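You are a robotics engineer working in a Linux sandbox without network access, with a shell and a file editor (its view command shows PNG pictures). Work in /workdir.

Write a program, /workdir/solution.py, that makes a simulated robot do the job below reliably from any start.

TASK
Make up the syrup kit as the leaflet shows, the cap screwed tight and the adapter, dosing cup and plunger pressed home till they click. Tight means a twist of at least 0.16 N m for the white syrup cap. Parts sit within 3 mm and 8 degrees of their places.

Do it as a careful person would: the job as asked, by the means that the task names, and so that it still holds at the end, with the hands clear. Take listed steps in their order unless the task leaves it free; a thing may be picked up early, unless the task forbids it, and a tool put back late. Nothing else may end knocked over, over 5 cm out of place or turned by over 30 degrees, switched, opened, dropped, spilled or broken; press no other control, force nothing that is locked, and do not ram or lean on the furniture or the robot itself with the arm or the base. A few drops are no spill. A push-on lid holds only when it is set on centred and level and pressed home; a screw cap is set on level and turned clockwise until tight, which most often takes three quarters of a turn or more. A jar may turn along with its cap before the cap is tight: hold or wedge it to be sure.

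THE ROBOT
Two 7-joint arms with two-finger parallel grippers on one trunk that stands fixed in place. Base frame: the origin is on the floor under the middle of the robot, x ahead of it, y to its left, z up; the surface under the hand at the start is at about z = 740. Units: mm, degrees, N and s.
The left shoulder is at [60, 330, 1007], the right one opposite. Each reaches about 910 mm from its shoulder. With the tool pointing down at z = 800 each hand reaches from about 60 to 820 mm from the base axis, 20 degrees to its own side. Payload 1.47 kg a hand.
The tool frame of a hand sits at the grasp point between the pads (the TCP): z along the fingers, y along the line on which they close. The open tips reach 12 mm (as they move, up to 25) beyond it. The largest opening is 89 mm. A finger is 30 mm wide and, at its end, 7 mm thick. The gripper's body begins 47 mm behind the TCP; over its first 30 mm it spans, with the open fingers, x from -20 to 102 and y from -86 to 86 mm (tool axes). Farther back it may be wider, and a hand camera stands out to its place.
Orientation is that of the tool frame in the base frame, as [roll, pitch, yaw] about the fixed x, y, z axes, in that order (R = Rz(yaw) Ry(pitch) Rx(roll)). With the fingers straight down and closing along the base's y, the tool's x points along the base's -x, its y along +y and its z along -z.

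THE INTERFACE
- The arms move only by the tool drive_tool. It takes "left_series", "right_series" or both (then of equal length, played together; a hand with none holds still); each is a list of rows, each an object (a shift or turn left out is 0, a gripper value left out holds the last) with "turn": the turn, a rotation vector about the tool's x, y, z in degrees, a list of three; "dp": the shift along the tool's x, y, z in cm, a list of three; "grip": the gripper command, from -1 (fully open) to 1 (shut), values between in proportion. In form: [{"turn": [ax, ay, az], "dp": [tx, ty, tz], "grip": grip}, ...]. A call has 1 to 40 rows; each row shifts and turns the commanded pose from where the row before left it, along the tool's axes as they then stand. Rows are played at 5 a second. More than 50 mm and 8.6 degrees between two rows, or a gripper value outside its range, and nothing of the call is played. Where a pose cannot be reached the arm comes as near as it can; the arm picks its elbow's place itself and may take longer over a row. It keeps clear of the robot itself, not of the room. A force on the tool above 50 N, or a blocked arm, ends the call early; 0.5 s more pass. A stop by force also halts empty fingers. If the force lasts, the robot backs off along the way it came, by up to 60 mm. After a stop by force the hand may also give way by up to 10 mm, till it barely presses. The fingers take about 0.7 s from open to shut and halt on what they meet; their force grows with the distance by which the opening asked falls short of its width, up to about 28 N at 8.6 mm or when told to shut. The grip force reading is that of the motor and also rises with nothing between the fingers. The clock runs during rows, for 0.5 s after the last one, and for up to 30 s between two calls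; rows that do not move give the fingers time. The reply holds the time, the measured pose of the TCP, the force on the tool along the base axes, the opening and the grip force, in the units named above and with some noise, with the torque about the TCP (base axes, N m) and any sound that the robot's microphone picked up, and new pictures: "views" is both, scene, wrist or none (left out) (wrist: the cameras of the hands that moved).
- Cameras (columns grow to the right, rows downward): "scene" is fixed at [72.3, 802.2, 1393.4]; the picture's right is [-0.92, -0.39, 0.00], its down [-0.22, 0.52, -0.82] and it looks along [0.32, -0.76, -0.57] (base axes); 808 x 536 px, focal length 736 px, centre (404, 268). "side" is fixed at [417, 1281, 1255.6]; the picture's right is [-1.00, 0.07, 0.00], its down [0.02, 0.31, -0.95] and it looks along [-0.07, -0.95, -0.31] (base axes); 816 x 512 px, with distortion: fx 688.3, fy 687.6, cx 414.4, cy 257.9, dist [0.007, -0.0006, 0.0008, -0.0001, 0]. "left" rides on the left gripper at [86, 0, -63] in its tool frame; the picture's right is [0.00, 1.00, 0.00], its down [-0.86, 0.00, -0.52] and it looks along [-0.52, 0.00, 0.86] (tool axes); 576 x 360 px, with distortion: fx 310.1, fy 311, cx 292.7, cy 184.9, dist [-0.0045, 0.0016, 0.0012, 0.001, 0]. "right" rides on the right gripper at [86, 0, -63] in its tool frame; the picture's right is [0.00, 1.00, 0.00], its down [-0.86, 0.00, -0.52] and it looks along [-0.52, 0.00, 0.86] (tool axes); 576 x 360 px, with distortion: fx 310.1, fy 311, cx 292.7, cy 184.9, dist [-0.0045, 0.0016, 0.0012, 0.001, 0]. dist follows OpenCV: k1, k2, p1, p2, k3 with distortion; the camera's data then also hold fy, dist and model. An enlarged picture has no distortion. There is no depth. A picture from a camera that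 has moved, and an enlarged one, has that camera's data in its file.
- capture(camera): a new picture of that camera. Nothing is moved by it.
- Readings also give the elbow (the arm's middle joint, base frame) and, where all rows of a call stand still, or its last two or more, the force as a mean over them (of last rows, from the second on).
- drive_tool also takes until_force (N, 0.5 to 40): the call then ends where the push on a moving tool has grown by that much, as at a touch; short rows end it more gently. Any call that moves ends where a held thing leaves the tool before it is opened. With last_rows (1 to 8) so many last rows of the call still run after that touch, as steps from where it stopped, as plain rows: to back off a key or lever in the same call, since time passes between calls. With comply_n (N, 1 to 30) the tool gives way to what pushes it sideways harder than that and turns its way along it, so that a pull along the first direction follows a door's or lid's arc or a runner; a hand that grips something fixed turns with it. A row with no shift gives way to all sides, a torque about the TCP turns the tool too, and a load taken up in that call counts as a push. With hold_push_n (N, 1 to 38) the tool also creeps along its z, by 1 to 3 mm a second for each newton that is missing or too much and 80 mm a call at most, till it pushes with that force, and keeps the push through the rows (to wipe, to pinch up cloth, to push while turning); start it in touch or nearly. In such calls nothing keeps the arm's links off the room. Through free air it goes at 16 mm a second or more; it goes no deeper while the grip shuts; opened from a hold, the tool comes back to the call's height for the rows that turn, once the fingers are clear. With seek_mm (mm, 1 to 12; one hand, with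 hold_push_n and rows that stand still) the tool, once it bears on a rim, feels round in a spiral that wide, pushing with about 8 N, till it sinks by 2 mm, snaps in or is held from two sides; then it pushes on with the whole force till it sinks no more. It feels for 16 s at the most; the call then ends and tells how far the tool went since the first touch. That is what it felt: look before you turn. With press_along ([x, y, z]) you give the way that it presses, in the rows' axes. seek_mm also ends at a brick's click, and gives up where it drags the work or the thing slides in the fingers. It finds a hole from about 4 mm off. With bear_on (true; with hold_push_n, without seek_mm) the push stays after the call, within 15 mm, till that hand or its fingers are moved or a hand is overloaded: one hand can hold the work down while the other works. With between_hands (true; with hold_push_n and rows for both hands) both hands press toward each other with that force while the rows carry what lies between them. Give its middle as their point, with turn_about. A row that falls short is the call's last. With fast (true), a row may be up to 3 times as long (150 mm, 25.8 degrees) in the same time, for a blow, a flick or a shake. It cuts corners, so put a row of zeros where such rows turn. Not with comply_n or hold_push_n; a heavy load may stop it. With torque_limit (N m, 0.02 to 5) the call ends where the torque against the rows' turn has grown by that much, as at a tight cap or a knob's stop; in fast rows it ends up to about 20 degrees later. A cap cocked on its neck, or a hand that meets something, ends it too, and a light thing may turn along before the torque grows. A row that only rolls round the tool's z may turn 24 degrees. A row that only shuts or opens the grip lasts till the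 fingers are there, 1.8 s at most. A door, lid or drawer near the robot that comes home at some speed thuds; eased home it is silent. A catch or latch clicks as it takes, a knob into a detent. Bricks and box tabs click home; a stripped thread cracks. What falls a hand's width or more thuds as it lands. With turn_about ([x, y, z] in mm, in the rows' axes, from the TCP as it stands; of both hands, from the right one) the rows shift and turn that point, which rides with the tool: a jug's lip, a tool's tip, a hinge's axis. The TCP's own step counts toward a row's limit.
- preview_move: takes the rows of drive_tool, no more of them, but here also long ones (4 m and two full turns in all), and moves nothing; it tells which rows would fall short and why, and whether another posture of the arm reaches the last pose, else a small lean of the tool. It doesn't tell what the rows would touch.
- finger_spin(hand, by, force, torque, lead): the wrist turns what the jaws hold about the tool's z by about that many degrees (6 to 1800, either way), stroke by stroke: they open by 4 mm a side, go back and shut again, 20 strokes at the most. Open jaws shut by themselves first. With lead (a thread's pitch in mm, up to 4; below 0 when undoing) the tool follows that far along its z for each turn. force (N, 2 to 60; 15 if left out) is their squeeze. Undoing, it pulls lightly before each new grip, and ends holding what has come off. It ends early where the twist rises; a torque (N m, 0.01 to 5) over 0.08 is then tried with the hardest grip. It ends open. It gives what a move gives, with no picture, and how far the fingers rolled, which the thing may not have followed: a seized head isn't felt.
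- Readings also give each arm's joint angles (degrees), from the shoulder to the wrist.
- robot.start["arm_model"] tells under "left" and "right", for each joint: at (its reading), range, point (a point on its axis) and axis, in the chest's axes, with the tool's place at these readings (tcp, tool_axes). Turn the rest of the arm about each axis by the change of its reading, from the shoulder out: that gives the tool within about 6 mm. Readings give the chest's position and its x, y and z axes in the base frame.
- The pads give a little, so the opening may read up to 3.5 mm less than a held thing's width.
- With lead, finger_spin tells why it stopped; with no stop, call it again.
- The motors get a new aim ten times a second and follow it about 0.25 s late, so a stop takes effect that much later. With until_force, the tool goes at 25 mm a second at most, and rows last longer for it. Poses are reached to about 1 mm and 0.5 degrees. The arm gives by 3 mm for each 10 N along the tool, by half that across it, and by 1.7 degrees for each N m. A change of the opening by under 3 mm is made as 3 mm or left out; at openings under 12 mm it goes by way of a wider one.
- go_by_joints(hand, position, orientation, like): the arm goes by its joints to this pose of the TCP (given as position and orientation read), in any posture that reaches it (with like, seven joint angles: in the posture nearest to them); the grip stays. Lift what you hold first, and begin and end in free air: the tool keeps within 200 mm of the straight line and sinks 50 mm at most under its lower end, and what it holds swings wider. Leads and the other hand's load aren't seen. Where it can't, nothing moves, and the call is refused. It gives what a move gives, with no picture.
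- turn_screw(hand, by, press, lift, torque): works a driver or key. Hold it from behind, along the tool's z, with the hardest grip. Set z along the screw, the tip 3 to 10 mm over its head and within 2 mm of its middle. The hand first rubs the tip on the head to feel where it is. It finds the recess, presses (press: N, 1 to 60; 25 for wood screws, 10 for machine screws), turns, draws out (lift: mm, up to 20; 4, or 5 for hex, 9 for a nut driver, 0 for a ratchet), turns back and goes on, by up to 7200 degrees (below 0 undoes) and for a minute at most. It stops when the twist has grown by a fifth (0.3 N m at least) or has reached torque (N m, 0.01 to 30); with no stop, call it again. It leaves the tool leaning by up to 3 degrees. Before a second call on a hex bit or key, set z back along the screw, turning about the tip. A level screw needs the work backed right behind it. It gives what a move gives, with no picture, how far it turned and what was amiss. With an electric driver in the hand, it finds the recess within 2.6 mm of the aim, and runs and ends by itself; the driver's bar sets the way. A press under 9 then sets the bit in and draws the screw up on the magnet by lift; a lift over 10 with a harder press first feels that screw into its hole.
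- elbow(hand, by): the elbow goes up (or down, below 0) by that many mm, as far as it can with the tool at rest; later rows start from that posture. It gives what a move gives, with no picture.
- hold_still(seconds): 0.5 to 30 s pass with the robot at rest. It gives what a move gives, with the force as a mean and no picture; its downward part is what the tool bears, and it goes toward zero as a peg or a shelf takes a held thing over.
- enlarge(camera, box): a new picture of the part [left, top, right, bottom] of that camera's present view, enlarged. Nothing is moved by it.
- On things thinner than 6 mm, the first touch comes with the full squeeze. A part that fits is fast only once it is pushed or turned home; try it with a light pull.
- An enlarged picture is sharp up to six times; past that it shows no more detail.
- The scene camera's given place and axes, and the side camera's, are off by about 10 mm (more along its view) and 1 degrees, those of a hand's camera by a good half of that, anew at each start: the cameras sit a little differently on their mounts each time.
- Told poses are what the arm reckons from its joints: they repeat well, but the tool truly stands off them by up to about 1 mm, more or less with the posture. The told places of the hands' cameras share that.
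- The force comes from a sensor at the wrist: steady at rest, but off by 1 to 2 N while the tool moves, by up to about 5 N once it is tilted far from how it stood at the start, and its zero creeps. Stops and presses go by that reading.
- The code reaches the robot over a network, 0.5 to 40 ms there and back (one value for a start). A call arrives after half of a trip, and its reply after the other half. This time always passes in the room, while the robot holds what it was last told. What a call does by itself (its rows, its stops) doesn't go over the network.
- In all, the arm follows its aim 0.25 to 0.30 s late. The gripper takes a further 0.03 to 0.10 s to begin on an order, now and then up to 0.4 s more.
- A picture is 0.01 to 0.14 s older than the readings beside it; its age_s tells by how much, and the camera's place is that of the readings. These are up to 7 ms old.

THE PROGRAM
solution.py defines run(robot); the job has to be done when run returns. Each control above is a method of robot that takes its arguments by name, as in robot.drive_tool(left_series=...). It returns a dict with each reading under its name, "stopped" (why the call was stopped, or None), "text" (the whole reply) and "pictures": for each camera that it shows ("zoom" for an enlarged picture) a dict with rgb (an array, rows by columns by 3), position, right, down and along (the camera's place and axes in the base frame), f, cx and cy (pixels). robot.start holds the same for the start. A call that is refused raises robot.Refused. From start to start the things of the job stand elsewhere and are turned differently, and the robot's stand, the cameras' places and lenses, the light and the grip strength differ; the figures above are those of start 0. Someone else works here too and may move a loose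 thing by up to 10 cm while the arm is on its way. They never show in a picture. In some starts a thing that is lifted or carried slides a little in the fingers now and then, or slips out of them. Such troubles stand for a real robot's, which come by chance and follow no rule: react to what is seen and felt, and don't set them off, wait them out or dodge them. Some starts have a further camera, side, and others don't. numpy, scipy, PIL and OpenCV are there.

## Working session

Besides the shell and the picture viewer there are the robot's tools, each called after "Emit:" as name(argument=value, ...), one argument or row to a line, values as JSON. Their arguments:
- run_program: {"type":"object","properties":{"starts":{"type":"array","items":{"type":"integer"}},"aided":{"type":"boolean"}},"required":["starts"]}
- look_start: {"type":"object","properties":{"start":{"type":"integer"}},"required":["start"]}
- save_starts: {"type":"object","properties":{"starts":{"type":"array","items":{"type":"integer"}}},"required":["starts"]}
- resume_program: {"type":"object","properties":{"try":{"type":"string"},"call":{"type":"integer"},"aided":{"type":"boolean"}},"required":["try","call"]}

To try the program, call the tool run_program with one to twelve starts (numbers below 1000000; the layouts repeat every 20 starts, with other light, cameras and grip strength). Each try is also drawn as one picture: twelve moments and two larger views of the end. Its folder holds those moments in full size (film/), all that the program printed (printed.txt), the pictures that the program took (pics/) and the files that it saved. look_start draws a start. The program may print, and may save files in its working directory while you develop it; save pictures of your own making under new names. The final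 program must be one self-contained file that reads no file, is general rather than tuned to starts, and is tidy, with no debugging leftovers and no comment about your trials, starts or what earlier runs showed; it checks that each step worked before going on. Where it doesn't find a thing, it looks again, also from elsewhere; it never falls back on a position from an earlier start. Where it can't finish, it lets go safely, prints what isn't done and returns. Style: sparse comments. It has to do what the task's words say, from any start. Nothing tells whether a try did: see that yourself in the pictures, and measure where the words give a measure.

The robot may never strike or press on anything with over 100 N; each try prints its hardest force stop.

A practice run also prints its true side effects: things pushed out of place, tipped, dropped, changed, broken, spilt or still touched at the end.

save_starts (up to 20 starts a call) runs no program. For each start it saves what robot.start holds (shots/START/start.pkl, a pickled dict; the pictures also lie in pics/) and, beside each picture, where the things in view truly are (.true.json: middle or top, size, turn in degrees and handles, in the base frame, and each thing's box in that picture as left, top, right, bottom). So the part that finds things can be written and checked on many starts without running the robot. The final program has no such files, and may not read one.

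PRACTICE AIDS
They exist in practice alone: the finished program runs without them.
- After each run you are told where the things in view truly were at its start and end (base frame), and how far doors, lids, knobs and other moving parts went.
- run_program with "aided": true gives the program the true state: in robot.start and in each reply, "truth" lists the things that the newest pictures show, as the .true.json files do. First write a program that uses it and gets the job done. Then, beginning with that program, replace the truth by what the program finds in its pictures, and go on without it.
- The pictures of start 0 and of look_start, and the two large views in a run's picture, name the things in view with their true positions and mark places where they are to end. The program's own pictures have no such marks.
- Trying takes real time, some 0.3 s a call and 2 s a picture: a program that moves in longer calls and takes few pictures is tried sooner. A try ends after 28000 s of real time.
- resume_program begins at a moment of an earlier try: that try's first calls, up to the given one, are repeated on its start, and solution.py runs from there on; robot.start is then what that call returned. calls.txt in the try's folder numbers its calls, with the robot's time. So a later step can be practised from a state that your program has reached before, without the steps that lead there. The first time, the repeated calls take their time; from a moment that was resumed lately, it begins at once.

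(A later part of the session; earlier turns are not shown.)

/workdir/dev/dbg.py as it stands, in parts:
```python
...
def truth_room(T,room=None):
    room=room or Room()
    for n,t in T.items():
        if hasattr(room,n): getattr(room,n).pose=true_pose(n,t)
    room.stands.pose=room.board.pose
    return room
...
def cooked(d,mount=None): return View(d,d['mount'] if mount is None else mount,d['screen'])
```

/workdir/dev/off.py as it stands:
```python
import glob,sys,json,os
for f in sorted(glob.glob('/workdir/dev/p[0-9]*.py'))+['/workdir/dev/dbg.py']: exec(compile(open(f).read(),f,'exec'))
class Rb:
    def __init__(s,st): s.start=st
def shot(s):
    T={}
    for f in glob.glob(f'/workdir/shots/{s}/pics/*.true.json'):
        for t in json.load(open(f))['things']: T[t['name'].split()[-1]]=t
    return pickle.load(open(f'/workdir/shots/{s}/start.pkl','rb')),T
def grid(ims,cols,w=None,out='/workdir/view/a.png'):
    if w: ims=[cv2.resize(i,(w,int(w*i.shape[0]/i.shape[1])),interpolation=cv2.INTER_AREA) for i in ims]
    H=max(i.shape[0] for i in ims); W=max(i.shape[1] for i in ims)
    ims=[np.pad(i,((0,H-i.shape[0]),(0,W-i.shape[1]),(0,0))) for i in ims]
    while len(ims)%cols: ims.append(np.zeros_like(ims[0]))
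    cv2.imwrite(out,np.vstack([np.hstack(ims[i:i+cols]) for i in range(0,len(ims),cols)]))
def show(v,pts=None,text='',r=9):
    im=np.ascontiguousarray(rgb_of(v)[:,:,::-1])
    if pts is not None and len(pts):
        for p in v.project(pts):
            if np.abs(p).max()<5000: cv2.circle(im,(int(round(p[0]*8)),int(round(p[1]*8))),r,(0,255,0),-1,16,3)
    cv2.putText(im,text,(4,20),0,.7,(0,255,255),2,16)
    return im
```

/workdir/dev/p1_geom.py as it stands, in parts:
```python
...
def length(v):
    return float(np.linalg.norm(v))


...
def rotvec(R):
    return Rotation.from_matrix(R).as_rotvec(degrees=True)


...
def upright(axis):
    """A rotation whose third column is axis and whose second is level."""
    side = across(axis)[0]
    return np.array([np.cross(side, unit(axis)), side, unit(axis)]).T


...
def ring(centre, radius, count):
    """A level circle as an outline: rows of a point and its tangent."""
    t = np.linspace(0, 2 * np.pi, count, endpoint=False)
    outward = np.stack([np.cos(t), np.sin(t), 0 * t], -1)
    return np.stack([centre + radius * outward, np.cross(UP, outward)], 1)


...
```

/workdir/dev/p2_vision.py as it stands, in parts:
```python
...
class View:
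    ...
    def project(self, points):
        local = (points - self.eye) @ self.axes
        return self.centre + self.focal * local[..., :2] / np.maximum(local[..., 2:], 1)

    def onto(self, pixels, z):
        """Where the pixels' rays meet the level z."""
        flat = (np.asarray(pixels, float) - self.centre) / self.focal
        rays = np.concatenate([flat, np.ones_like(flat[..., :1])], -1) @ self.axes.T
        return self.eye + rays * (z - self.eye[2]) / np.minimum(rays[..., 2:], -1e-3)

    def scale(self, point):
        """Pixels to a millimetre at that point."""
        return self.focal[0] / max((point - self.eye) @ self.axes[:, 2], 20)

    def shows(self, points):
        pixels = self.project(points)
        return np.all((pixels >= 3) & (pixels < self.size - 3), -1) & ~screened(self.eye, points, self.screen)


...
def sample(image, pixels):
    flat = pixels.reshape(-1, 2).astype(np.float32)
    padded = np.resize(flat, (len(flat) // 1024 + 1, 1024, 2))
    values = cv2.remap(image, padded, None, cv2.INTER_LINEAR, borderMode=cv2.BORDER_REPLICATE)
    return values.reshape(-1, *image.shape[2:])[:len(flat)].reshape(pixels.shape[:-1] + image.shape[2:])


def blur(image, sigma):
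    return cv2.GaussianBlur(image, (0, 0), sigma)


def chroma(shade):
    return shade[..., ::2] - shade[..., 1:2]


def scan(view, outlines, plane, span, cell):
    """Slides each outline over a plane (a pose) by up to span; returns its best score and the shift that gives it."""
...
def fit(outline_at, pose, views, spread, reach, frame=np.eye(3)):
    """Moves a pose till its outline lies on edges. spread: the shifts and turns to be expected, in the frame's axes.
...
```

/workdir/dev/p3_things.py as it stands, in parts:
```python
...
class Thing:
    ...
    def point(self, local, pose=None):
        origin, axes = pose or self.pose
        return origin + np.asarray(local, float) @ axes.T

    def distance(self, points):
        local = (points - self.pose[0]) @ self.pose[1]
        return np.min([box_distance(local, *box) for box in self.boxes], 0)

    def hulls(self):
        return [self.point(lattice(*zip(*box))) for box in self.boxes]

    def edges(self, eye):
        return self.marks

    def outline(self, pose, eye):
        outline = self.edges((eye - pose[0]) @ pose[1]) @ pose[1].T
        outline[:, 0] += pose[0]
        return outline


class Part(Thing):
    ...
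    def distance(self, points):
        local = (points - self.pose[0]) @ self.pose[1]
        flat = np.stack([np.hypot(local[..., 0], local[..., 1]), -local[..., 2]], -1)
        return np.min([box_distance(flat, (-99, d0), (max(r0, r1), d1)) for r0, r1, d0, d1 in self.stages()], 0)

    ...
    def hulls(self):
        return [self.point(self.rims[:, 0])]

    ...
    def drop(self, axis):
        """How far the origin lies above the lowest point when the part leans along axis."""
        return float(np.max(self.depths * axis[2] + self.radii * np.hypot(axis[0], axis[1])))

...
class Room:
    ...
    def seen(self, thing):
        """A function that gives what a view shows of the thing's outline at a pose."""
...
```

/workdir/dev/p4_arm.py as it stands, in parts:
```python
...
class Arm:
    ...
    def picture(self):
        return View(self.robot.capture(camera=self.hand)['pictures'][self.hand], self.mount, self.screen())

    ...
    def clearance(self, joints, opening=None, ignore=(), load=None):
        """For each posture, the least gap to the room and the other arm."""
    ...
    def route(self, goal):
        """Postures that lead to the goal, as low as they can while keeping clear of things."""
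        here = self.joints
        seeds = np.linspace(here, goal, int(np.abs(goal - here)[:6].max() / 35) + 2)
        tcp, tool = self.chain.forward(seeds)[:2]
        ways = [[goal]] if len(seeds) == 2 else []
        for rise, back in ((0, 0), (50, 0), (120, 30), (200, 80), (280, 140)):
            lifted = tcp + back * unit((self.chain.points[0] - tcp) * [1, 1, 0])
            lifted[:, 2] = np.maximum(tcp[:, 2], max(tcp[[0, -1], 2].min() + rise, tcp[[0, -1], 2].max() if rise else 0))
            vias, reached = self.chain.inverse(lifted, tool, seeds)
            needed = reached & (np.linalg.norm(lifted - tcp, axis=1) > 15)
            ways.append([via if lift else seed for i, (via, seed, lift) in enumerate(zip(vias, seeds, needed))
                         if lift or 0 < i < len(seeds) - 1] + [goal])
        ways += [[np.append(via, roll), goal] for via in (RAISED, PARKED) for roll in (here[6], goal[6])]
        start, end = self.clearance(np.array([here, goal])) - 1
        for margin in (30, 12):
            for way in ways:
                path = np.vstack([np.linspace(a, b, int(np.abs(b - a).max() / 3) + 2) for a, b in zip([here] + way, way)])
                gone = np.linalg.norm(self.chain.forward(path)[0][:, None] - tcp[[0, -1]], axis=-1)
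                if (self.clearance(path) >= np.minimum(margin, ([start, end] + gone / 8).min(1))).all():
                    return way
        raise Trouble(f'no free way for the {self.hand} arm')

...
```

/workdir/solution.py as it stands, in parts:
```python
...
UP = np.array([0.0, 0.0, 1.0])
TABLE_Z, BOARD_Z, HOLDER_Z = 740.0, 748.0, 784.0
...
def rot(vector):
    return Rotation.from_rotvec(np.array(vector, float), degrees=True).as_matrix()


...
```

View /workdir/view/a.png

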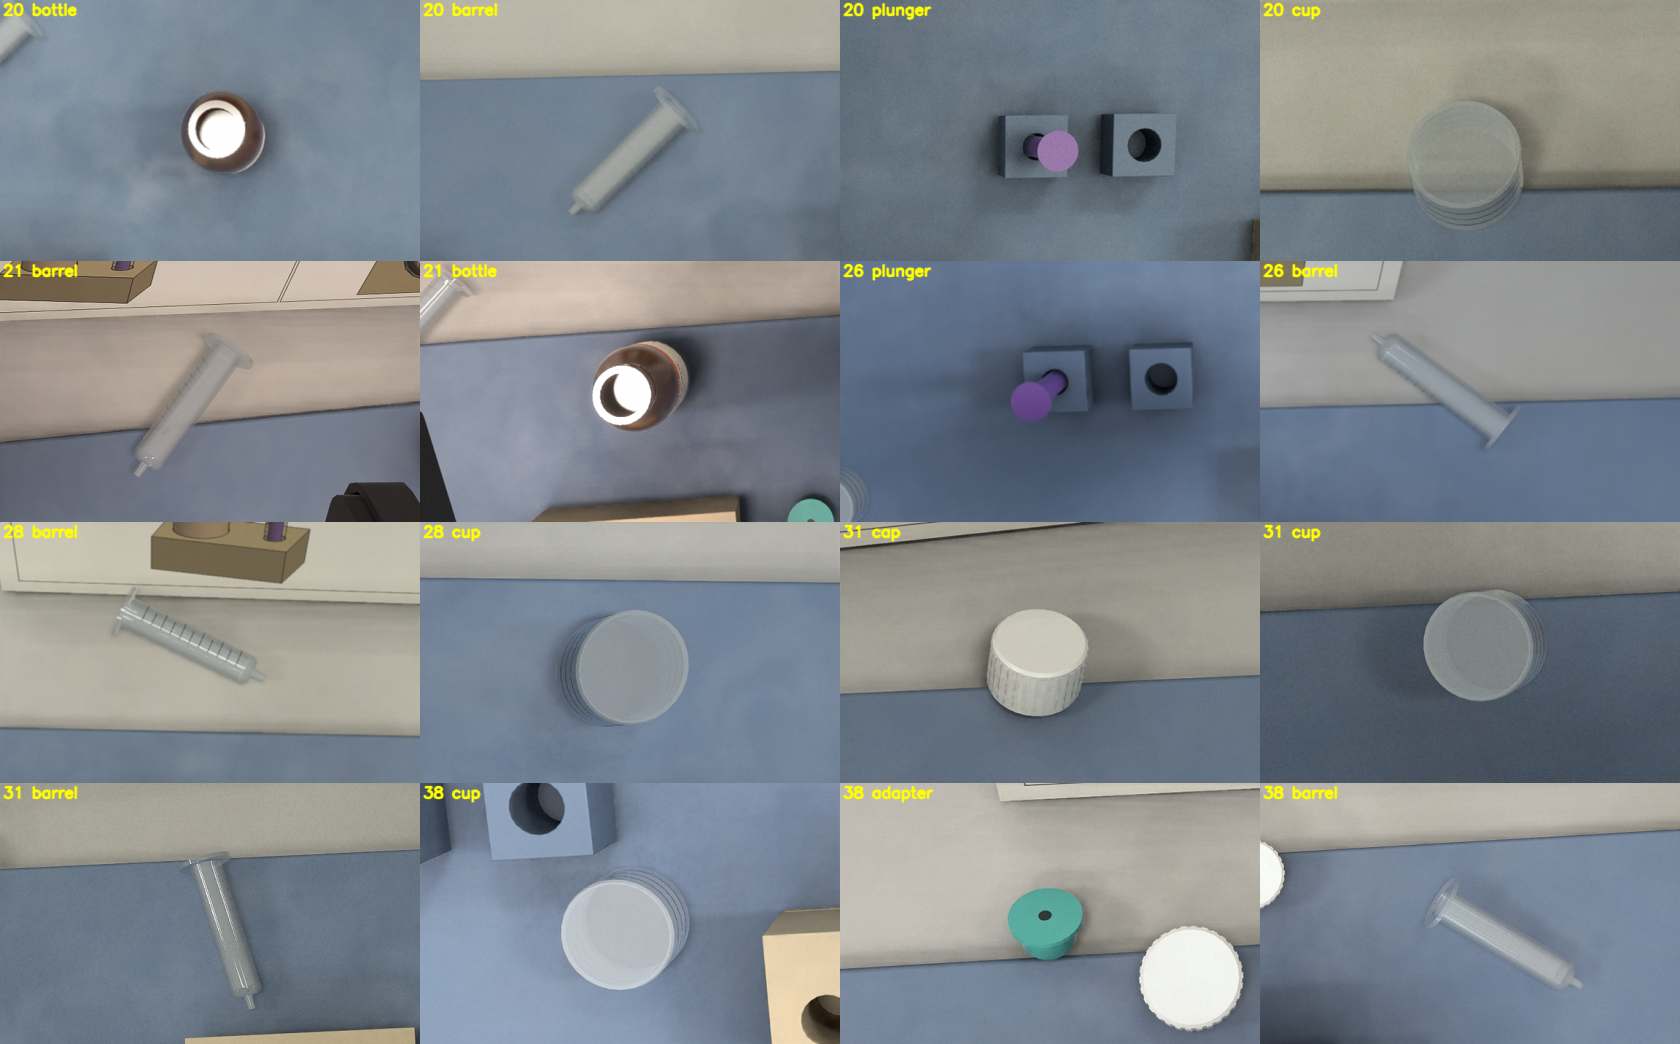

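```bash
cd /workdir; python3 - <<'EOF'
s=open('dev/p4_arm.py').read()
s=s.replace("np.minimum(margin, ([start, end] + gone / 8).min(1))","np.minimum(margin, (ends + np.maximum(gone - 60, 0) / 10).min(1))").replace("start, end = self.clearance(np.array([here, goal])) - 1","ends = self.clearance(np.array([here, goal])) - 2")
open('dev/p4_arm.py','w').write(s)
s=open('dev/p3_things.py').read()
s=s.rstrip('\n')+'''

    def search(self, thing, view, poses, span, cell, spread, tries=3):
        """Tries the poses, each shifted by up to span on the level, and fits the best; returns the pose and its merit."""
        outline_at = self.seen(thing)
        outlines = [thing.outline(pose, view.eye) if span > 60 else outline_at(pose, view) for pose in poses]
        choices = [(pose, outline) for pose, outline in zip(poses, outlines) if len(outline) >= 12]
        if not choices:
            return None, 0.0
        middle = np.vstack([outline[:, 0] for _, outline in choices]).mean(0)
        found = scan(view, [outline for _, outline in choices], (middle, np.eye(3)), span, cell)
        results = []
        for i in np.argsort([-score for score, _ in found])[:tries]:
            pose = choices[i][0]
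            pose, support = fit(outline_at, (pose[0] + found[i][1], pose[1]), [view], spread, 2.5 * cell)
            shown = len(outline_at(pose, view)) / len(thing.outline(pose, view.eye))
            results.append((pose, support * min(1.0, shown / 0.5) * thing.likeness(pose, view)))
        return max(results, key=lambda result: result[1])

    def find_flat(self, thing, view):
        """Looks for the board, the holder or the leaflet anywhere in a wide picture."""
        middle, yaws, slope, cell = {
            self.board: ([470, 0, BOARD_Z], np.arange(-14, 15, 2), 0, 5.0),
            self.holder: ([470, 0, HOLDER_Z], np.arange(0, 360, 6), 0, 2.5),
            self.leaflet: ([700, 0, TABLE_Z], np.arange(-125, -54, 3), 62, 2.5)}[thing]
        poses = [(np.array(middle, float), rot([0, 0, yaw]) @ rot([slope, 0, 0])) for yaw in yaws]
        return self.search(thing, view, poses, 400, cell, [9, 9, 4, 0.5, 0.5, 4], 5)

    def find_part(self, part, view, spot):
        """Looks for a part, standing or lying in any way, round the place where a spot on the table is seen."""
        size, poses = np.hypot(part.height / 2, part.radius), []
        level = HOLDER_Z if self.holder.distance(spot + 20 * UP) < -4 else self.level(spot)
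        for lean in (0, 17, 34, 60, 86, 180):
            for yaw in np.linspace(0, 360, int(1.5 * size * np.sin(np.radians(lean))) + 1, endpoint=False):
                axis = rot([0, 0, yaw]) @ rot([0, lean, 0]) @ UP
                middle = view.onto(view.project(spot), level + part.drop(axis) - axis[2] * part.height / 2)
                poses.append((middle + axis * part.height / 2, upright(axis)))
        return self.search(part, view, poses, 14 + 0.5 * size, 1.0, [5, 5, 3, 8, 8, 0], 4)

    def spots(self, view, known):
        """Places on the table where something stands out that is none of the known things, the clearest first."""
        ground = cv2.medianBlur(np.clip(view.shade * 45, 0, 255).astype(np.uint8), 55) / np.float32(45)
        change = blur(view.shade, 1.2) - blur(ground, 1.2)
        light = change.mean(-1)
        odd = np.linalg.norm(chroma(change), axis=-1) + 0.25 * np.maximum(light, 0) + 0.3 * np.maximum(-light - 0.35, 0)
        places = view.onto(np.stack(np.meshgrid(*map(np.arange, view.size)), -1), BOARD_Z + 8)
        free = ((places[..., 0] > 205) & (places[..., 0] < 850) & (np.abs(places[..., 1]) < 540)).astype(np.uint8)
        for hull in [hull for thing in known for hull in thing.hulls()]:
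            if ((hull - view.eye) @ view.axes[:, 2]).min() > 20:
                cv2.fillConvexPoly(free, cv2.convexHull(view.project(hull).astype(np.int32)), 0)
        for *centre, radius in view.screen:
            cv2.circle(free, view.project(np.array(centre)).astype(int).tolist(), int(1.4 * radius * view.scale(centre)), 0, -1)
        odd = cv2.morphologyEx(np.minimum(odd, 0.4) * cv2.erode(free, np.ones((5, 5))), cv2.MORPH_OPEN, np.ones((4, 4)))
        odd = blur(odd, 4)
        peaks = (odd == ndimage.maximum_filter(odd, 17)) & (odd > 0.03)
        return places[peaks][np.argsort(-odd[peaks])]


'''
s=s.replace('''    def edges(self, eye):
        return self.marks
''','''    def edges(self, eye):
        return self.marks

    def likeness(self, pose, view):
        return 1.0
''')
s=s.replace('''    def edges(self, eye):
        pieces =''','''    def likeness(self, pose, view):
        """How well the colour at that pose agrees with the part's own."""
        depths = np.linspace(0.5, self.height / 2, 5)
        inside = np.vstack([ring(-d * UP, 0.7 * np.interp(d, self.depths, self.radii), 12)[:, 0] for d in depths])
        points = self.point(inside, pose)
        if view.shows(points).sum() < 5:
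            return 0.0
        misses = np.linalg.norm(chroma(sample(view.shade, view.project(points[view.shows(points)]))) - self.tint, axis=-1)
        return float(np.clip(1.7 - np.percentile(misses, 30) / 0.35, 0, 1))

    def edges(self, eye):
        pieces =''')
open('dev/p3_things.py','w').write(s)
EOF
cat > /tmp/flat.py <<'EOF'
exec(open('/workdir/dev/off.py').read())
def surveys():
    for f in sorted(glob.glob('/workdir/runs/*/survey.pkl')): yield int(f.split('start')[1].split('/')[0]),pickle.load(open(f,'rb'))
if __name__=='__main__':
  for s,d in surveys():
    TR=truth_room(d['T']); line_=[]; t0=time.time()
    for n in('board','holder','leaflet'):
        line_.append('| '+n[0])
        for v in d['views']:
            room=Room(); th=getattr(room,n); pose,m=room.find_flat(th,cooked(v['wide'])); tp=getattr(TR,n).pose
            line_.append('%.2f/%3.0f/%2.0f'%(m,min(length(pose[0]-tp[0]),999),min(length(rotvec(pose[1]@tp[1].T)),99)))
    print(s,*line_,round(time.time()-t0))
EOF
python3 /tmp/flat.py
```

```text
20 | b 0.93/ 10/ 0 0.50/ 11/ 0 0.90/ 14/ 0 0.48/292/ 0 | h 0.78/  7/ 0 0.72/  8/ 0 0.76/ 10/ 1 0.51/264/99 | l 0.34/190/ 0 0.80/  3/ 1 0.70/ 19/ 0 0.53/ 15/ 1 3
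21 | b 0.93/  8/ 1 0.69/351/ 2 0.93/  5/ 1 0.96/  9/ 0 | h 1.00/  8/ 1 0.29/ 99/99 0.97/  4/ 0 0.93/  4/ 0 | l 0.91/  3/ 2 0.81/  5/ 1 0.87/  5/ 0 0.79/  4/ 1 3
22 | b 0.57/378/ 1 0.91/  9/ 0 0.94/  8/ 1 0.95/  5/ 1 | h 0.75/  2/ 0 0.95/ 10/ 0 0.92/  8/ 1 1.00/  5/ 1 | l 0.24/258/21 0.37/248/ 7 0.31/229/ 5 0.57/  7/ 3 3
25 | b 0.98/  6/ 0 0.77/  4/ 0 0.94/  7/ 0 0.87/  7/ 0 | h 0.95/  7/ 0 0.96/  3/ 0 0.84/  7/ 0 0.85/  9/ 0 | l 0.39/247/ 5 0.86/  4/ 1 0.28/231/18 0.83/  8/ 1 3
26 | b 0.74/ 12/ 0 0.71/ 10/ 1 0.94/  5/ 1 0.89/  6/ 1 | h 0.80/ 16/ 0 0.75/ 13/ 0 0.66/  6/ 1 0.74/  6/ 0 | l 0.25/110/12 0.83/  9/ 0 0.59/  7/ 7 0.83/  8/ 0 3
28 | b 0.61/  7/ 0 0.98/ 13/ 0 0.95/  8/ 0 0.49/295/ 0 | h 0.66/  5/ 0 0.61/  6/ 1 1.00/  7/ 0 1.00/ 11/ 1 | l 0.23/276/ 2 0.75/  5/ 0 0.67/ 14/ 1 0.80/ 11/ 1 3
30 | b 0.50/371/ 4 0.61/  6/ 0 0.91/  3/ 1 0.85/  6/ 0 | h 1.00/  4/ 0 0.82/ 11/ 2 1.00/  4/ 0 0.97/  5/ 1 | l 0.73/  9/ 0 0.54/ 19/ 0 0.83/  7/ 0 0.83/  8/ 1 3
31 | b 0.95/  3/ 1 0.84/  6/ 1 0.94/  9/ 1 0.92/ 13/ 1 | h 0.99/  3/ 1 1.00/  6/ 1 0.99/ 10/ 1 1.00/ 12/ 1 | l 0.31/217/ 2 0.83/  7/ 0 0.32/217/ 3 0.85/  6/ 1 2
34 | b 0.94/ 10/ 1 0.95/  9/ 0 0.95/  7/ 1 0.88/  9/ 0 | h 0.54/ 11/ 2 0.54/  6/ 1 0.78/  4/ 1 0.84/  8/ 1 | l 0.56/263/ 8 0.83/ 11/ 1 0.29/271/ 7 0.84/  7/ 0 3
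38 | b 0.58/  7/ 0 0.77/ 11/ 0 0.85/  5/ 0 0.51/361/ 0 | h 1.00/ 11/ 0 0.94/ 11/ 0 0.42/368/99 1.00/  4/ 0 | l 0.31/315/ 4 0.55/ 12/ 0 0.22/388/ 9 0.82/  7/ 1 3
```

```bash
cd /workdir; ls dev dev/old; wc -l dev/*.py; cat dev/mk.sh; cat dev/p0_head.py dev/p1_geom.py
```

```text
dev:
c1.py
dbg.py
mk.sh
off.py
old
p0_head.py
p1_geom.py
p2_vision.py
p3_things.py
p4_arm.py
sheet.py

dev/old:
base0.py
e1.py
e10.py
e11.py
e2.py
e3.py
e4.py
e5.py
e6.py
e7.py
e8.py
e9.py
kin0.py
p2_v1.txt
p4_v1.txt
x_common.py
   15 dev/c1.py
   34 dev/dbg.py
   22 dev/off.py
   10 dev/p0_head.py
  184 dev/p1_geom.py
  139 dev/p2_vision.py
  188 dev/p3_things.py
  177 dev/p4_arm.py
   10 dev/sheet.py
  779 total
#!/bin/bash
cd /workdir; cat dev/p[0-9]*.py "$@" > solution.py; python3 -m py_compile solution.py
"""Makes up the syrup kit: bottle, adapter, cap, dosing cup, syringe barrel and plunger.

Units are mm, degrees and N. A pose is a pair (position, rotation matrix) in the base frame.
"""
import cv2
import numpy as np
from scipy import ndimage
from scipy.optimize import least_squares
from scipy.spatial.transform import Rotation

UP = np.array([0.0, 0.0, 1.0])
TABLE_Z, BOARD_Z, HOLDER_Z = 740.0, 748.0, 784.0
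FULL_OPENING = 88.8
PARKED, RAISED = np.array([0.0, -52, 0, 135, 0, 97]), np.array([0.0, -20, 0, 110, 0, 90])


class Trouble(Exception):
    """A step went wrong in a way that looking again and retrying may mend."""


# ---------------------------------------------------------------- geometry

def unit(v):
    v = np.asarray(v, float)
    return v / np.maximum(np.linalg.norm(v, axis=-1, keepdims=True), 1e-12)


def length(v):
    return float(np.linalg.norm(v))


def rot(vector):
    return Rotation.from_rotvec(np.array(vector, float), degrees=True).as_matrix()


def rotvec(R):
    return Rotation.from_matrix(R).as_rotvec(degrees=True)


def angle(a, b):
    return float(np.degrees(np.arccos(np.clip(unit(a) @ unit(b), -1, 1))))


def azimuth(v):
    return float(np.degrees(np.arctan2(v[1], v[0])))


def heading(yaw):
    return rot([0, 0, yaw])[:, 0]


def align(a, b):
    """The shortest rotation that takes direction a to direction b."""
    normal = np.cross(unit(a), unit(b))
    return rot(angle(a, b) * (unit(normal) if length(normal) > 1e-9 else across(a)[0]))


def across(axis):
    """Two unit vectors square to axis and to each other."""
    axis = unit(axis)
    u = unit(np.cross(axis, np.where(np.abs(axis[..., 2:]) < 0.9, UP, [1.0, 0, 0])))
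    return u, np.cross(axis, u)


def downward(yaw, tilt=0.0):
    """Fingers down with the camera toward yaw; tilt swings the fingertips toward the camera's side."""
    return rot([0, 0, yaw]) @ np.diag([1.0, -1, -1]) @ rot([0, tilt, 0])


def blend(a, b, share):
    return a[0] + share * (b[0] - a[0]), a[1] @ rot(share * rotvec(a[1].T @ b[1]))


def lattice(*ranges):
    return np.stack(np.meshgrid(*ranges, indexing='ij'), -1).reshape(-1, len(ranges))


def upright(axis):
    """A rotation whose third column is axis and whose second is level."""
    side = across(axis)[0]
    return np.array([np.cross(side, unit(axis)), side, unit(axis)]).T


def box_distance(points, low, high):
    d = np.maximum(np.array(low) - points, points - np.array(high))
    return np.linalg.norm(np.maximum(d, 0), axis=-1) + np.minimum(d.max(-1), 0)


def ring(centre, radius, count):
    """A level circle as an outline: rows of a point and its tangent."""
    t = np.linspace(0, 2 * np.pi, count, endpoint=False)
    outward = np.stack([np.cos(t), np.sin(t), 0 * t], -1)
    return np.stack([centre + radius * outward, np.cross(UP, outward)], 1)


def line(start, end, count):
    points = np.linspace(start, end, 2 * count + 1)[1::2]
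    return np.stack([points, np.tile(unit(np.subtract(end, start)), (count, 1))], 1)


def rectangle(low, high, spacing):
    corners = np.array([[low[0], low[1], 0], [high[0], low[1], 0], [high[0], high[1], 0], [low[0], high[1], 0]])
    return np.vstack([line(a, b, int(length(b - a) / spacing)) for a, b in zip(corners, np.roll(corners, -1, 0))])


# ---------------------------------------------------------------- the robot's shape

def finger_reach(opening):
    """How far the fingertips stand beyond the TCP."""
    return np.sqrt(55.0 ** 2 - (opening / 2 - 9) ** 2) - 30


def gripper_spheres(opening):
    """Rows of x, y, z and radius in the tool frame."""
    tip, y = finger_reach(opening), opening / 2
    corner = np.interp(opening, [15, 40, 89], [54, 64, 80]), np.interp(opening, [15, 40, 89], [-45, -51, -69])
    finger = np.vstack([
        lattice(np.linspace(-12, 12, 5), [y + 3.5], tip - np.array([3.6, 10, 18, 27, 36]), [3.6]),
        lattice([-3, 3], [y + 8.5], tip - np.array([13.5, 21, 29, 37]), [5.5]),
        lattice([-7, 7], [y + 11], [tip - 46], [8]),
        np.linspace([0, y + 19, tip - 54, 9], [0, *corner, 9], 4)])
    body = np.vstack([
        lattice([-8, 4, 16], np.linspace(-40, 40, 6), [-60], [13]),
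        lattice([-6, 8], [-28, 0, 28], [-85], [25]),
        lattice([0], [-14, 14], [-115, -145], [39]),
        lattice([-45], [-7, 7], [-92, -112], [15]),
        [[0, 0, -175, 40], [0, -48, -166, 12], [93, 0, -81, 20], [72, 0, -96, 9], [54, 0, -108, 9]]])
    return np.vstack([finger, finger * [1, -1, 1, 1], body])


class Chain:
    """Kinematics of one arm, for many postures at once."""

    def __init__(self, start, hand):
        model = start['arm_model'][hand]
        chest, frame = np.array(start['chest position']), np.array(start['chest axes'])
        self.rest = np.array(model['at'])
        self.low, self.high = np.array(model['range']).T
        self.points = np.array(model['point']) @ frame + chest
        self.axes = unit(np.array(model['axis']) @ frame)
        self.tcp = np.array(model['tcp']) @ frame + chest
        self.tool = rot(rotvec((np.array(model['tool_axes']) @ frame).T))
        self.side = 1 if hand == 'left' else -1

    def forward(self, joints):
        turn = np.radians(np.atleast_2d(joints) - self.rest)[:, :, None, None]
        R, shift = np.tile(np.eye(3), (len(turn), 1, 1)), 0
        points, axes = [], []
        for i in range(7):
            points.append(R @ self.points[i] + shift)
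            axes.append(R @ self.axes[i])
            K = np.cross(np.eye(3), self.axes[i])
            R = R @ (np.eye(3) + np.sin(turn[:, i]) * K + (1 - np.cos(turn[:, i])) * (K @ K))
            shift = points[-1] - R @ self.points[i]
        return R @ self.tcp + shift, R @ self.tool, np.stack(points, 1), np.stack(axes, 1)

    def inverse(self, position, rotation, seeds, steps=30):
        """Postures near the seeds, with the third joint kept as it is, and which of them reach the pose."""
        q = np.array(np.atleast_2d(seeds), float)
        for _ in range(steps):
            tcp, tool, points, axes = self.forward(q)
            miss = np.hstack([(position - tcp) / 200, np.radians(rotvec(rotation @ tool.transpose(0, 2, 1)))])
            if np.abs(miss).max() < 5e-4:
                break
            J = np.concatenate([np.cross(axes, tcp[:, None] - points) / 200, axes], 2)
            J[:, 2] = 0
            step = np.degrees(J @ np.linalg.solve(J.transpose(0, 2, 1) @ J + 2e-3 * np.eye(6), miss[..., None]))[..., 0]
            q += step / np.maximum(1, np.abs(step).max(1) / 25)[:, None]
            q[:, [4, 6]] = (q[:, [4, 6]] + 180) % 360 - 180
            q[:, [0, 1, 3, 5]] = np.clip(q, self.low, self.high)[:, [0, 1, 3, 5]]
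        return q, (np.linalg.norm(miss, axis=1) < 3e-3) & (self.room(q) > 6)

    def room(self, q):
        return np.minimum(q - self.low, self.high - q).min(-1)

    def spheres(self, joints, hand_spheres):
        """Centres (posture, sphere, xyz) and radii that cover the arm and its hand."""
        tcp, tool, p, a = self.forward(joints)
        forearm, outer, wrist = a[:, 4] * -self.side, a[:, 3] * self.side, a[:, 5] * self.side
        bend = p[:, 4] - 225 * forearm
        heel = p[:, 6] - 97 * tool[:, :, 2]
        links = [(p[:, 1], p[:, 2], 60, 5),
                 (p[:, 3] - 40 * outer, p[:, 3] + 65 * outer, 55, 3),
                 (p[:, 3] + 65 * outer, bend + 65 * outer, 52, 4),
                 (bend, p[:, 4] - 110 * forearm, 48, 3),
                 (p[:, 4] - 70 * forearm + 25 * wrist, p[:, 4] + 45 * wrist, 46, 3),
                 (p[:, 4] - 10 * wrist, heel, 46, 3),
                 (heel, p[:, 6] - 50 * tool[:, :, 2], 43, 2)]
        centres = [np.linspace(start, end, count, axis=1) for start, end, _, count in links]
        radii = [np.full(count, radius) for _, _, radius, count in links]
        centres.append(tcp[:, None] + hand_spheres[:, :3] @ tool.transpose(0, 2, 1))
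        return np.concatenate(centres, 1), np.concatenate(radii + [hand_spheres[:, 3]])
```

```bash
cd /workdir; cat dev/p2_vision.py
```

```text
# ---------------------------------------------------------------- pictures

CAMERA_PLACE = np.array([86.0, 0.0, -63.0])
CAMERA_AXES = np.array([[0, 1, 0], [-0.8555, 0, -0.5178], [-0.5178, 0, 0.8555]]).T
CAMERA_FOCAL, CAMERA_CENTRE, CAMERA_SIZE = 310.5, np.array([292.7, 184.9]), np.array([576, 360])


class View:
    """A picture and its camera. mount is the camera's shift and turn off its told place; screen: spheres in the way."""

    def __init__(self, picture, mount, screen):
        self.shade = np.log(picture['rgb'].astype(np.float32) + 10)
        self.size = np.array(self.shade.shape[1::-1])
        self.told = np.array(picture['position'], float), np.array([picture[k] for k in ('right', 'down', 'along')]).T
        self.focal = np.array([picture['f'], picture.get('fy', picture['f'])])
        self.centre = np.array([picture['cx'], picture['cy']]) - 0.5
        self.screen = screen
        self.remount(mount)

    def remount(self, mount):
        self.eye, self.axes = self.told[0] + self.told[1] @ mount[:3], self.told[1] @ rot(mount[3:])

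    def project(self, points):
        local = (points - self.eye) @ self.axes
        return self.centre + self.focal * local[..., :2] / np.maximum(local[..., 2:], 1)

    def onto(self, pixels, z):
        """Where the pixels' rays meet the level z."""
        flat = (np.asarray(pixels, float) - self.centre) / self.focal
        rays = np.concatenate([flat, np.ones_like(flat[..., :1])], -1) @ self.axes.T
        return self.eye + rays * (z - self.eye[2]) / np.minimum(rays[..., 2:], -1e-3)

    def scale(self, point):
        """Pixels to a millimetre at that point."""
        return self.focal[0] / max((point - self.eye) @ self.axes[:, 2], 20)

    def shows(self, points):
        pixels = self.project(points)
        return np.all((pixels >= 3) & (pixels < self.size - 3), -1) & ~screened(self.eye, points, self.screen)


def screened(eye, points, spheres):
    """Which points the spheres hide from the eye."""
    rays, centres = points - eye, spheres[:, :3] - eye
    along = np.clip(unit(rays) @ centres.T, 0, np.linalg.norm(rays, axis=-1, keepdims=True))
    return ((centres ** 2).sum(-1) - 2 * along * (unit(rays) @ centres.T) + along ** 2 < spheres[:, 3] ** 2).any(-1)


def sample(image, pixels):
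    flat = pixels.reshape(-1, 2).astype(np.float32)
    padded = np.resize(flat, (len(flat) // 1024 + 1, 1024, 2))
    values = cv2.remap(image, padded, None, cv2.INTER_LINEAR, borderMode=cv2.BORDER_REPLICATE)
    return values.reshape(-1, *image.shape[2:])[:len(flat)].reshape(pixels.shape[:-1] + image.shape[2:])


def blur(image, sigma):
    return cv2.GaussianBlur(image, (0, 0), sigma)


def chroma(shade):
    return shade[..., ::2] - shade[..., 1:2]


def scan(view, outlines, plane, span, cell):
    """Slides each outline over a plane (a pose) by up to span; returns its best score and the shift that gives it."""
    origin, axes = plane
    eye = (view.eye - origin) @ axes
    marks = []
    for outline in outlines:
        ends = (np.stack([outline[:, 0], outline[:, 0] + 0.1 * outline[:, 1]]) - origin) @ axes
        start, end = (eye + (ends - eye) * eye[2] / (eye[2] - ends[..., 2:]))[..., :2]
        bearing = np.round(np.arctan2(*(end - start).T[::-1]) * 8 / np.pi) % 8
        marks.append(np.column_stack([bearing, np.round(start / cell)]).astype(int))
    steps = np.ceil(np.broadcast_to(span, 2) / cell).astype(int)
    low, high = np.vstack(marks)[:, 1:].min(0) - 2, np.vstack(marks)[:, 1:].max(0) + 3
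    ranges = [np.arange(a - n, b + n) * cell for a, b, n in zip(low, high, steps)]
    pixels = view.project(origin + np.stack(np.meshgrid(*ranges, indexing='ij'), -1) @ axes[:, :2].T)
    flat = sample(blur(view.shade, max(0.5, 0.4 * cell * view.scale(origin))), pixels)
    du, dv = np.gradient(blur(flat, 0.8) - blur(flat, 3), axis=(0, 1))
    slopes = np.array([np.linalg.norm(dv * np.cos(t) - du * np.sin(t), axis=-1) for t in np.arange(8) * np.pi / 8])
    edges = slopes / (slopes + 1.5 * np.roll(slopes, 4, 0) + 0.02)
    edges = np.where(np.all((pixels > 2) & (pixels < view.size - 2), -1), edges, 0.2).astype(np.float32)
    found = []
    for mark in marks:
        total = np.zeros(2 * steps + 1, np.float32)
        for k, i, j in mark - [0, *low]:
            total += edges[k, i:i + total.shape[0], j:j + total.shape[1]]
        best = np.array(np.unravel_index(total.argmax(), total.shape))
        found.append((float(total.max()) / (len(mark) + 8), axes[:, :2] @ ((best - steps) * cell)))
    return found


def find_edges(view, outline, reach):
    """For each outline point: its pixel, its normal, and how far along that an edge lies (pixels; nan for none)."""
    pixels = view.project(outline[:, 0])
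    along = unit(view.project(outline[:, 0] + 0.1 * outline[:, 1]) - pixels)
    normals = along[:, ::-1] * [1, -1]
    offsets = np.arange(-np.ceil(reach) - 4, np.ceil(reach) + 4.1, 0.5)
    spots = pixels[:, None] + offsets[:, None] * normals[:, None]
    profile = np.mean([sample(view.shade, spots + k * along[:, None]) for k in (-2, -1, 0, 1, 2)], 0)
    slope = np.linalg.norm(2 * ndimage.gaussian_filter1d(profile, 2, axis=1, order=1, mode='nearest'), axis=-1)
    faint = np.clip(3 * np.percentile(slope, 25), 0.008, 0.03)
    before, peak, after = slope[:, :-2], slope[:, 1:-1], slope[:, 2:]
    merit = np.where((peak > faint) & (peak >= before) & (peak > after), peak ** 0.3, 0)
    merit *= np.exp(-0.5 * (offsets[1:-1] / reach) ** 2) * (np.abs(offsets[1:-1]) <= reach)
    best = np.arange(len(merit)), merit.argmax(1)
    between = 0.25 * (after - before)[best] / np.maximum((2 * peak - before - after)[best], 1e-6)
    return pixels, normals, np.where(merit[best] > 0, offsets[1:-1][best[1]] + between, np.nan)


def fit(outline_at, pose, views, spread, reach, frame=np.eye(3)):
    """Moves a pose till its outline lies on edges. spread: the shifts and turns to be expected, in the frame's axes.

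    Returns the pose and the share of the outline that found its edge.
    """
    weight, moved = 1 / np.maximum(spread, 1e-4) ** 2, np.zeros(6)
    for reach in (reach, reach, reach / 2, reach / 3, reach / 5):
        rows, misses, grain = [], [], []
        for view in views:
            outline = outline_at(pose, view)
            if len(outline) < 12:
                return pose, 0.0
            points, scale = outline[:, 0], view.scale(outline[:, 0].mean(0))
            pixels, normals, offsets = find_edges(view, outline, max(reach * scale, 2.0))
            motions = [*frame.T, *(np.radians(np.cross(axis, points - pose[0])) for axis in frame.T)]
            rows.append(np.stack([((view.project(points + m / 100) - pixels) * normals).sum(-1) for m in motions], -1)
                        * 100 / scale)
            misses.append(np.nan_to_num(offsets / scale, nan=1e3))
            grain.append(np.full(len(points), max(0.22, 0.7 / scale)))
        rows, misses, grain = np.vstack(rows), np.concatenate(misses), np.concatenate(grain)
        width, step = np.maximum(reach / 3, 0.7 * grain), np.zeros(6)
        for _ in range(6):
            trust = 40 * len(views) / len(rows) / width ** 2 / (1 + ((misses - rows @ step) / width) ** 2) ** 2
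            step = np.linalg.solve(rows.T * trust @ rows + np.diag(weight), rows.T * trust @ misses - weight * moved)
        moved += step
        pose = pose[0] + frame @ step[:3], rot(frame @ step[3:]) @ pose[1]
    return pose, float(np.mean(np.abs(misses - rows @ step) < grain))
```

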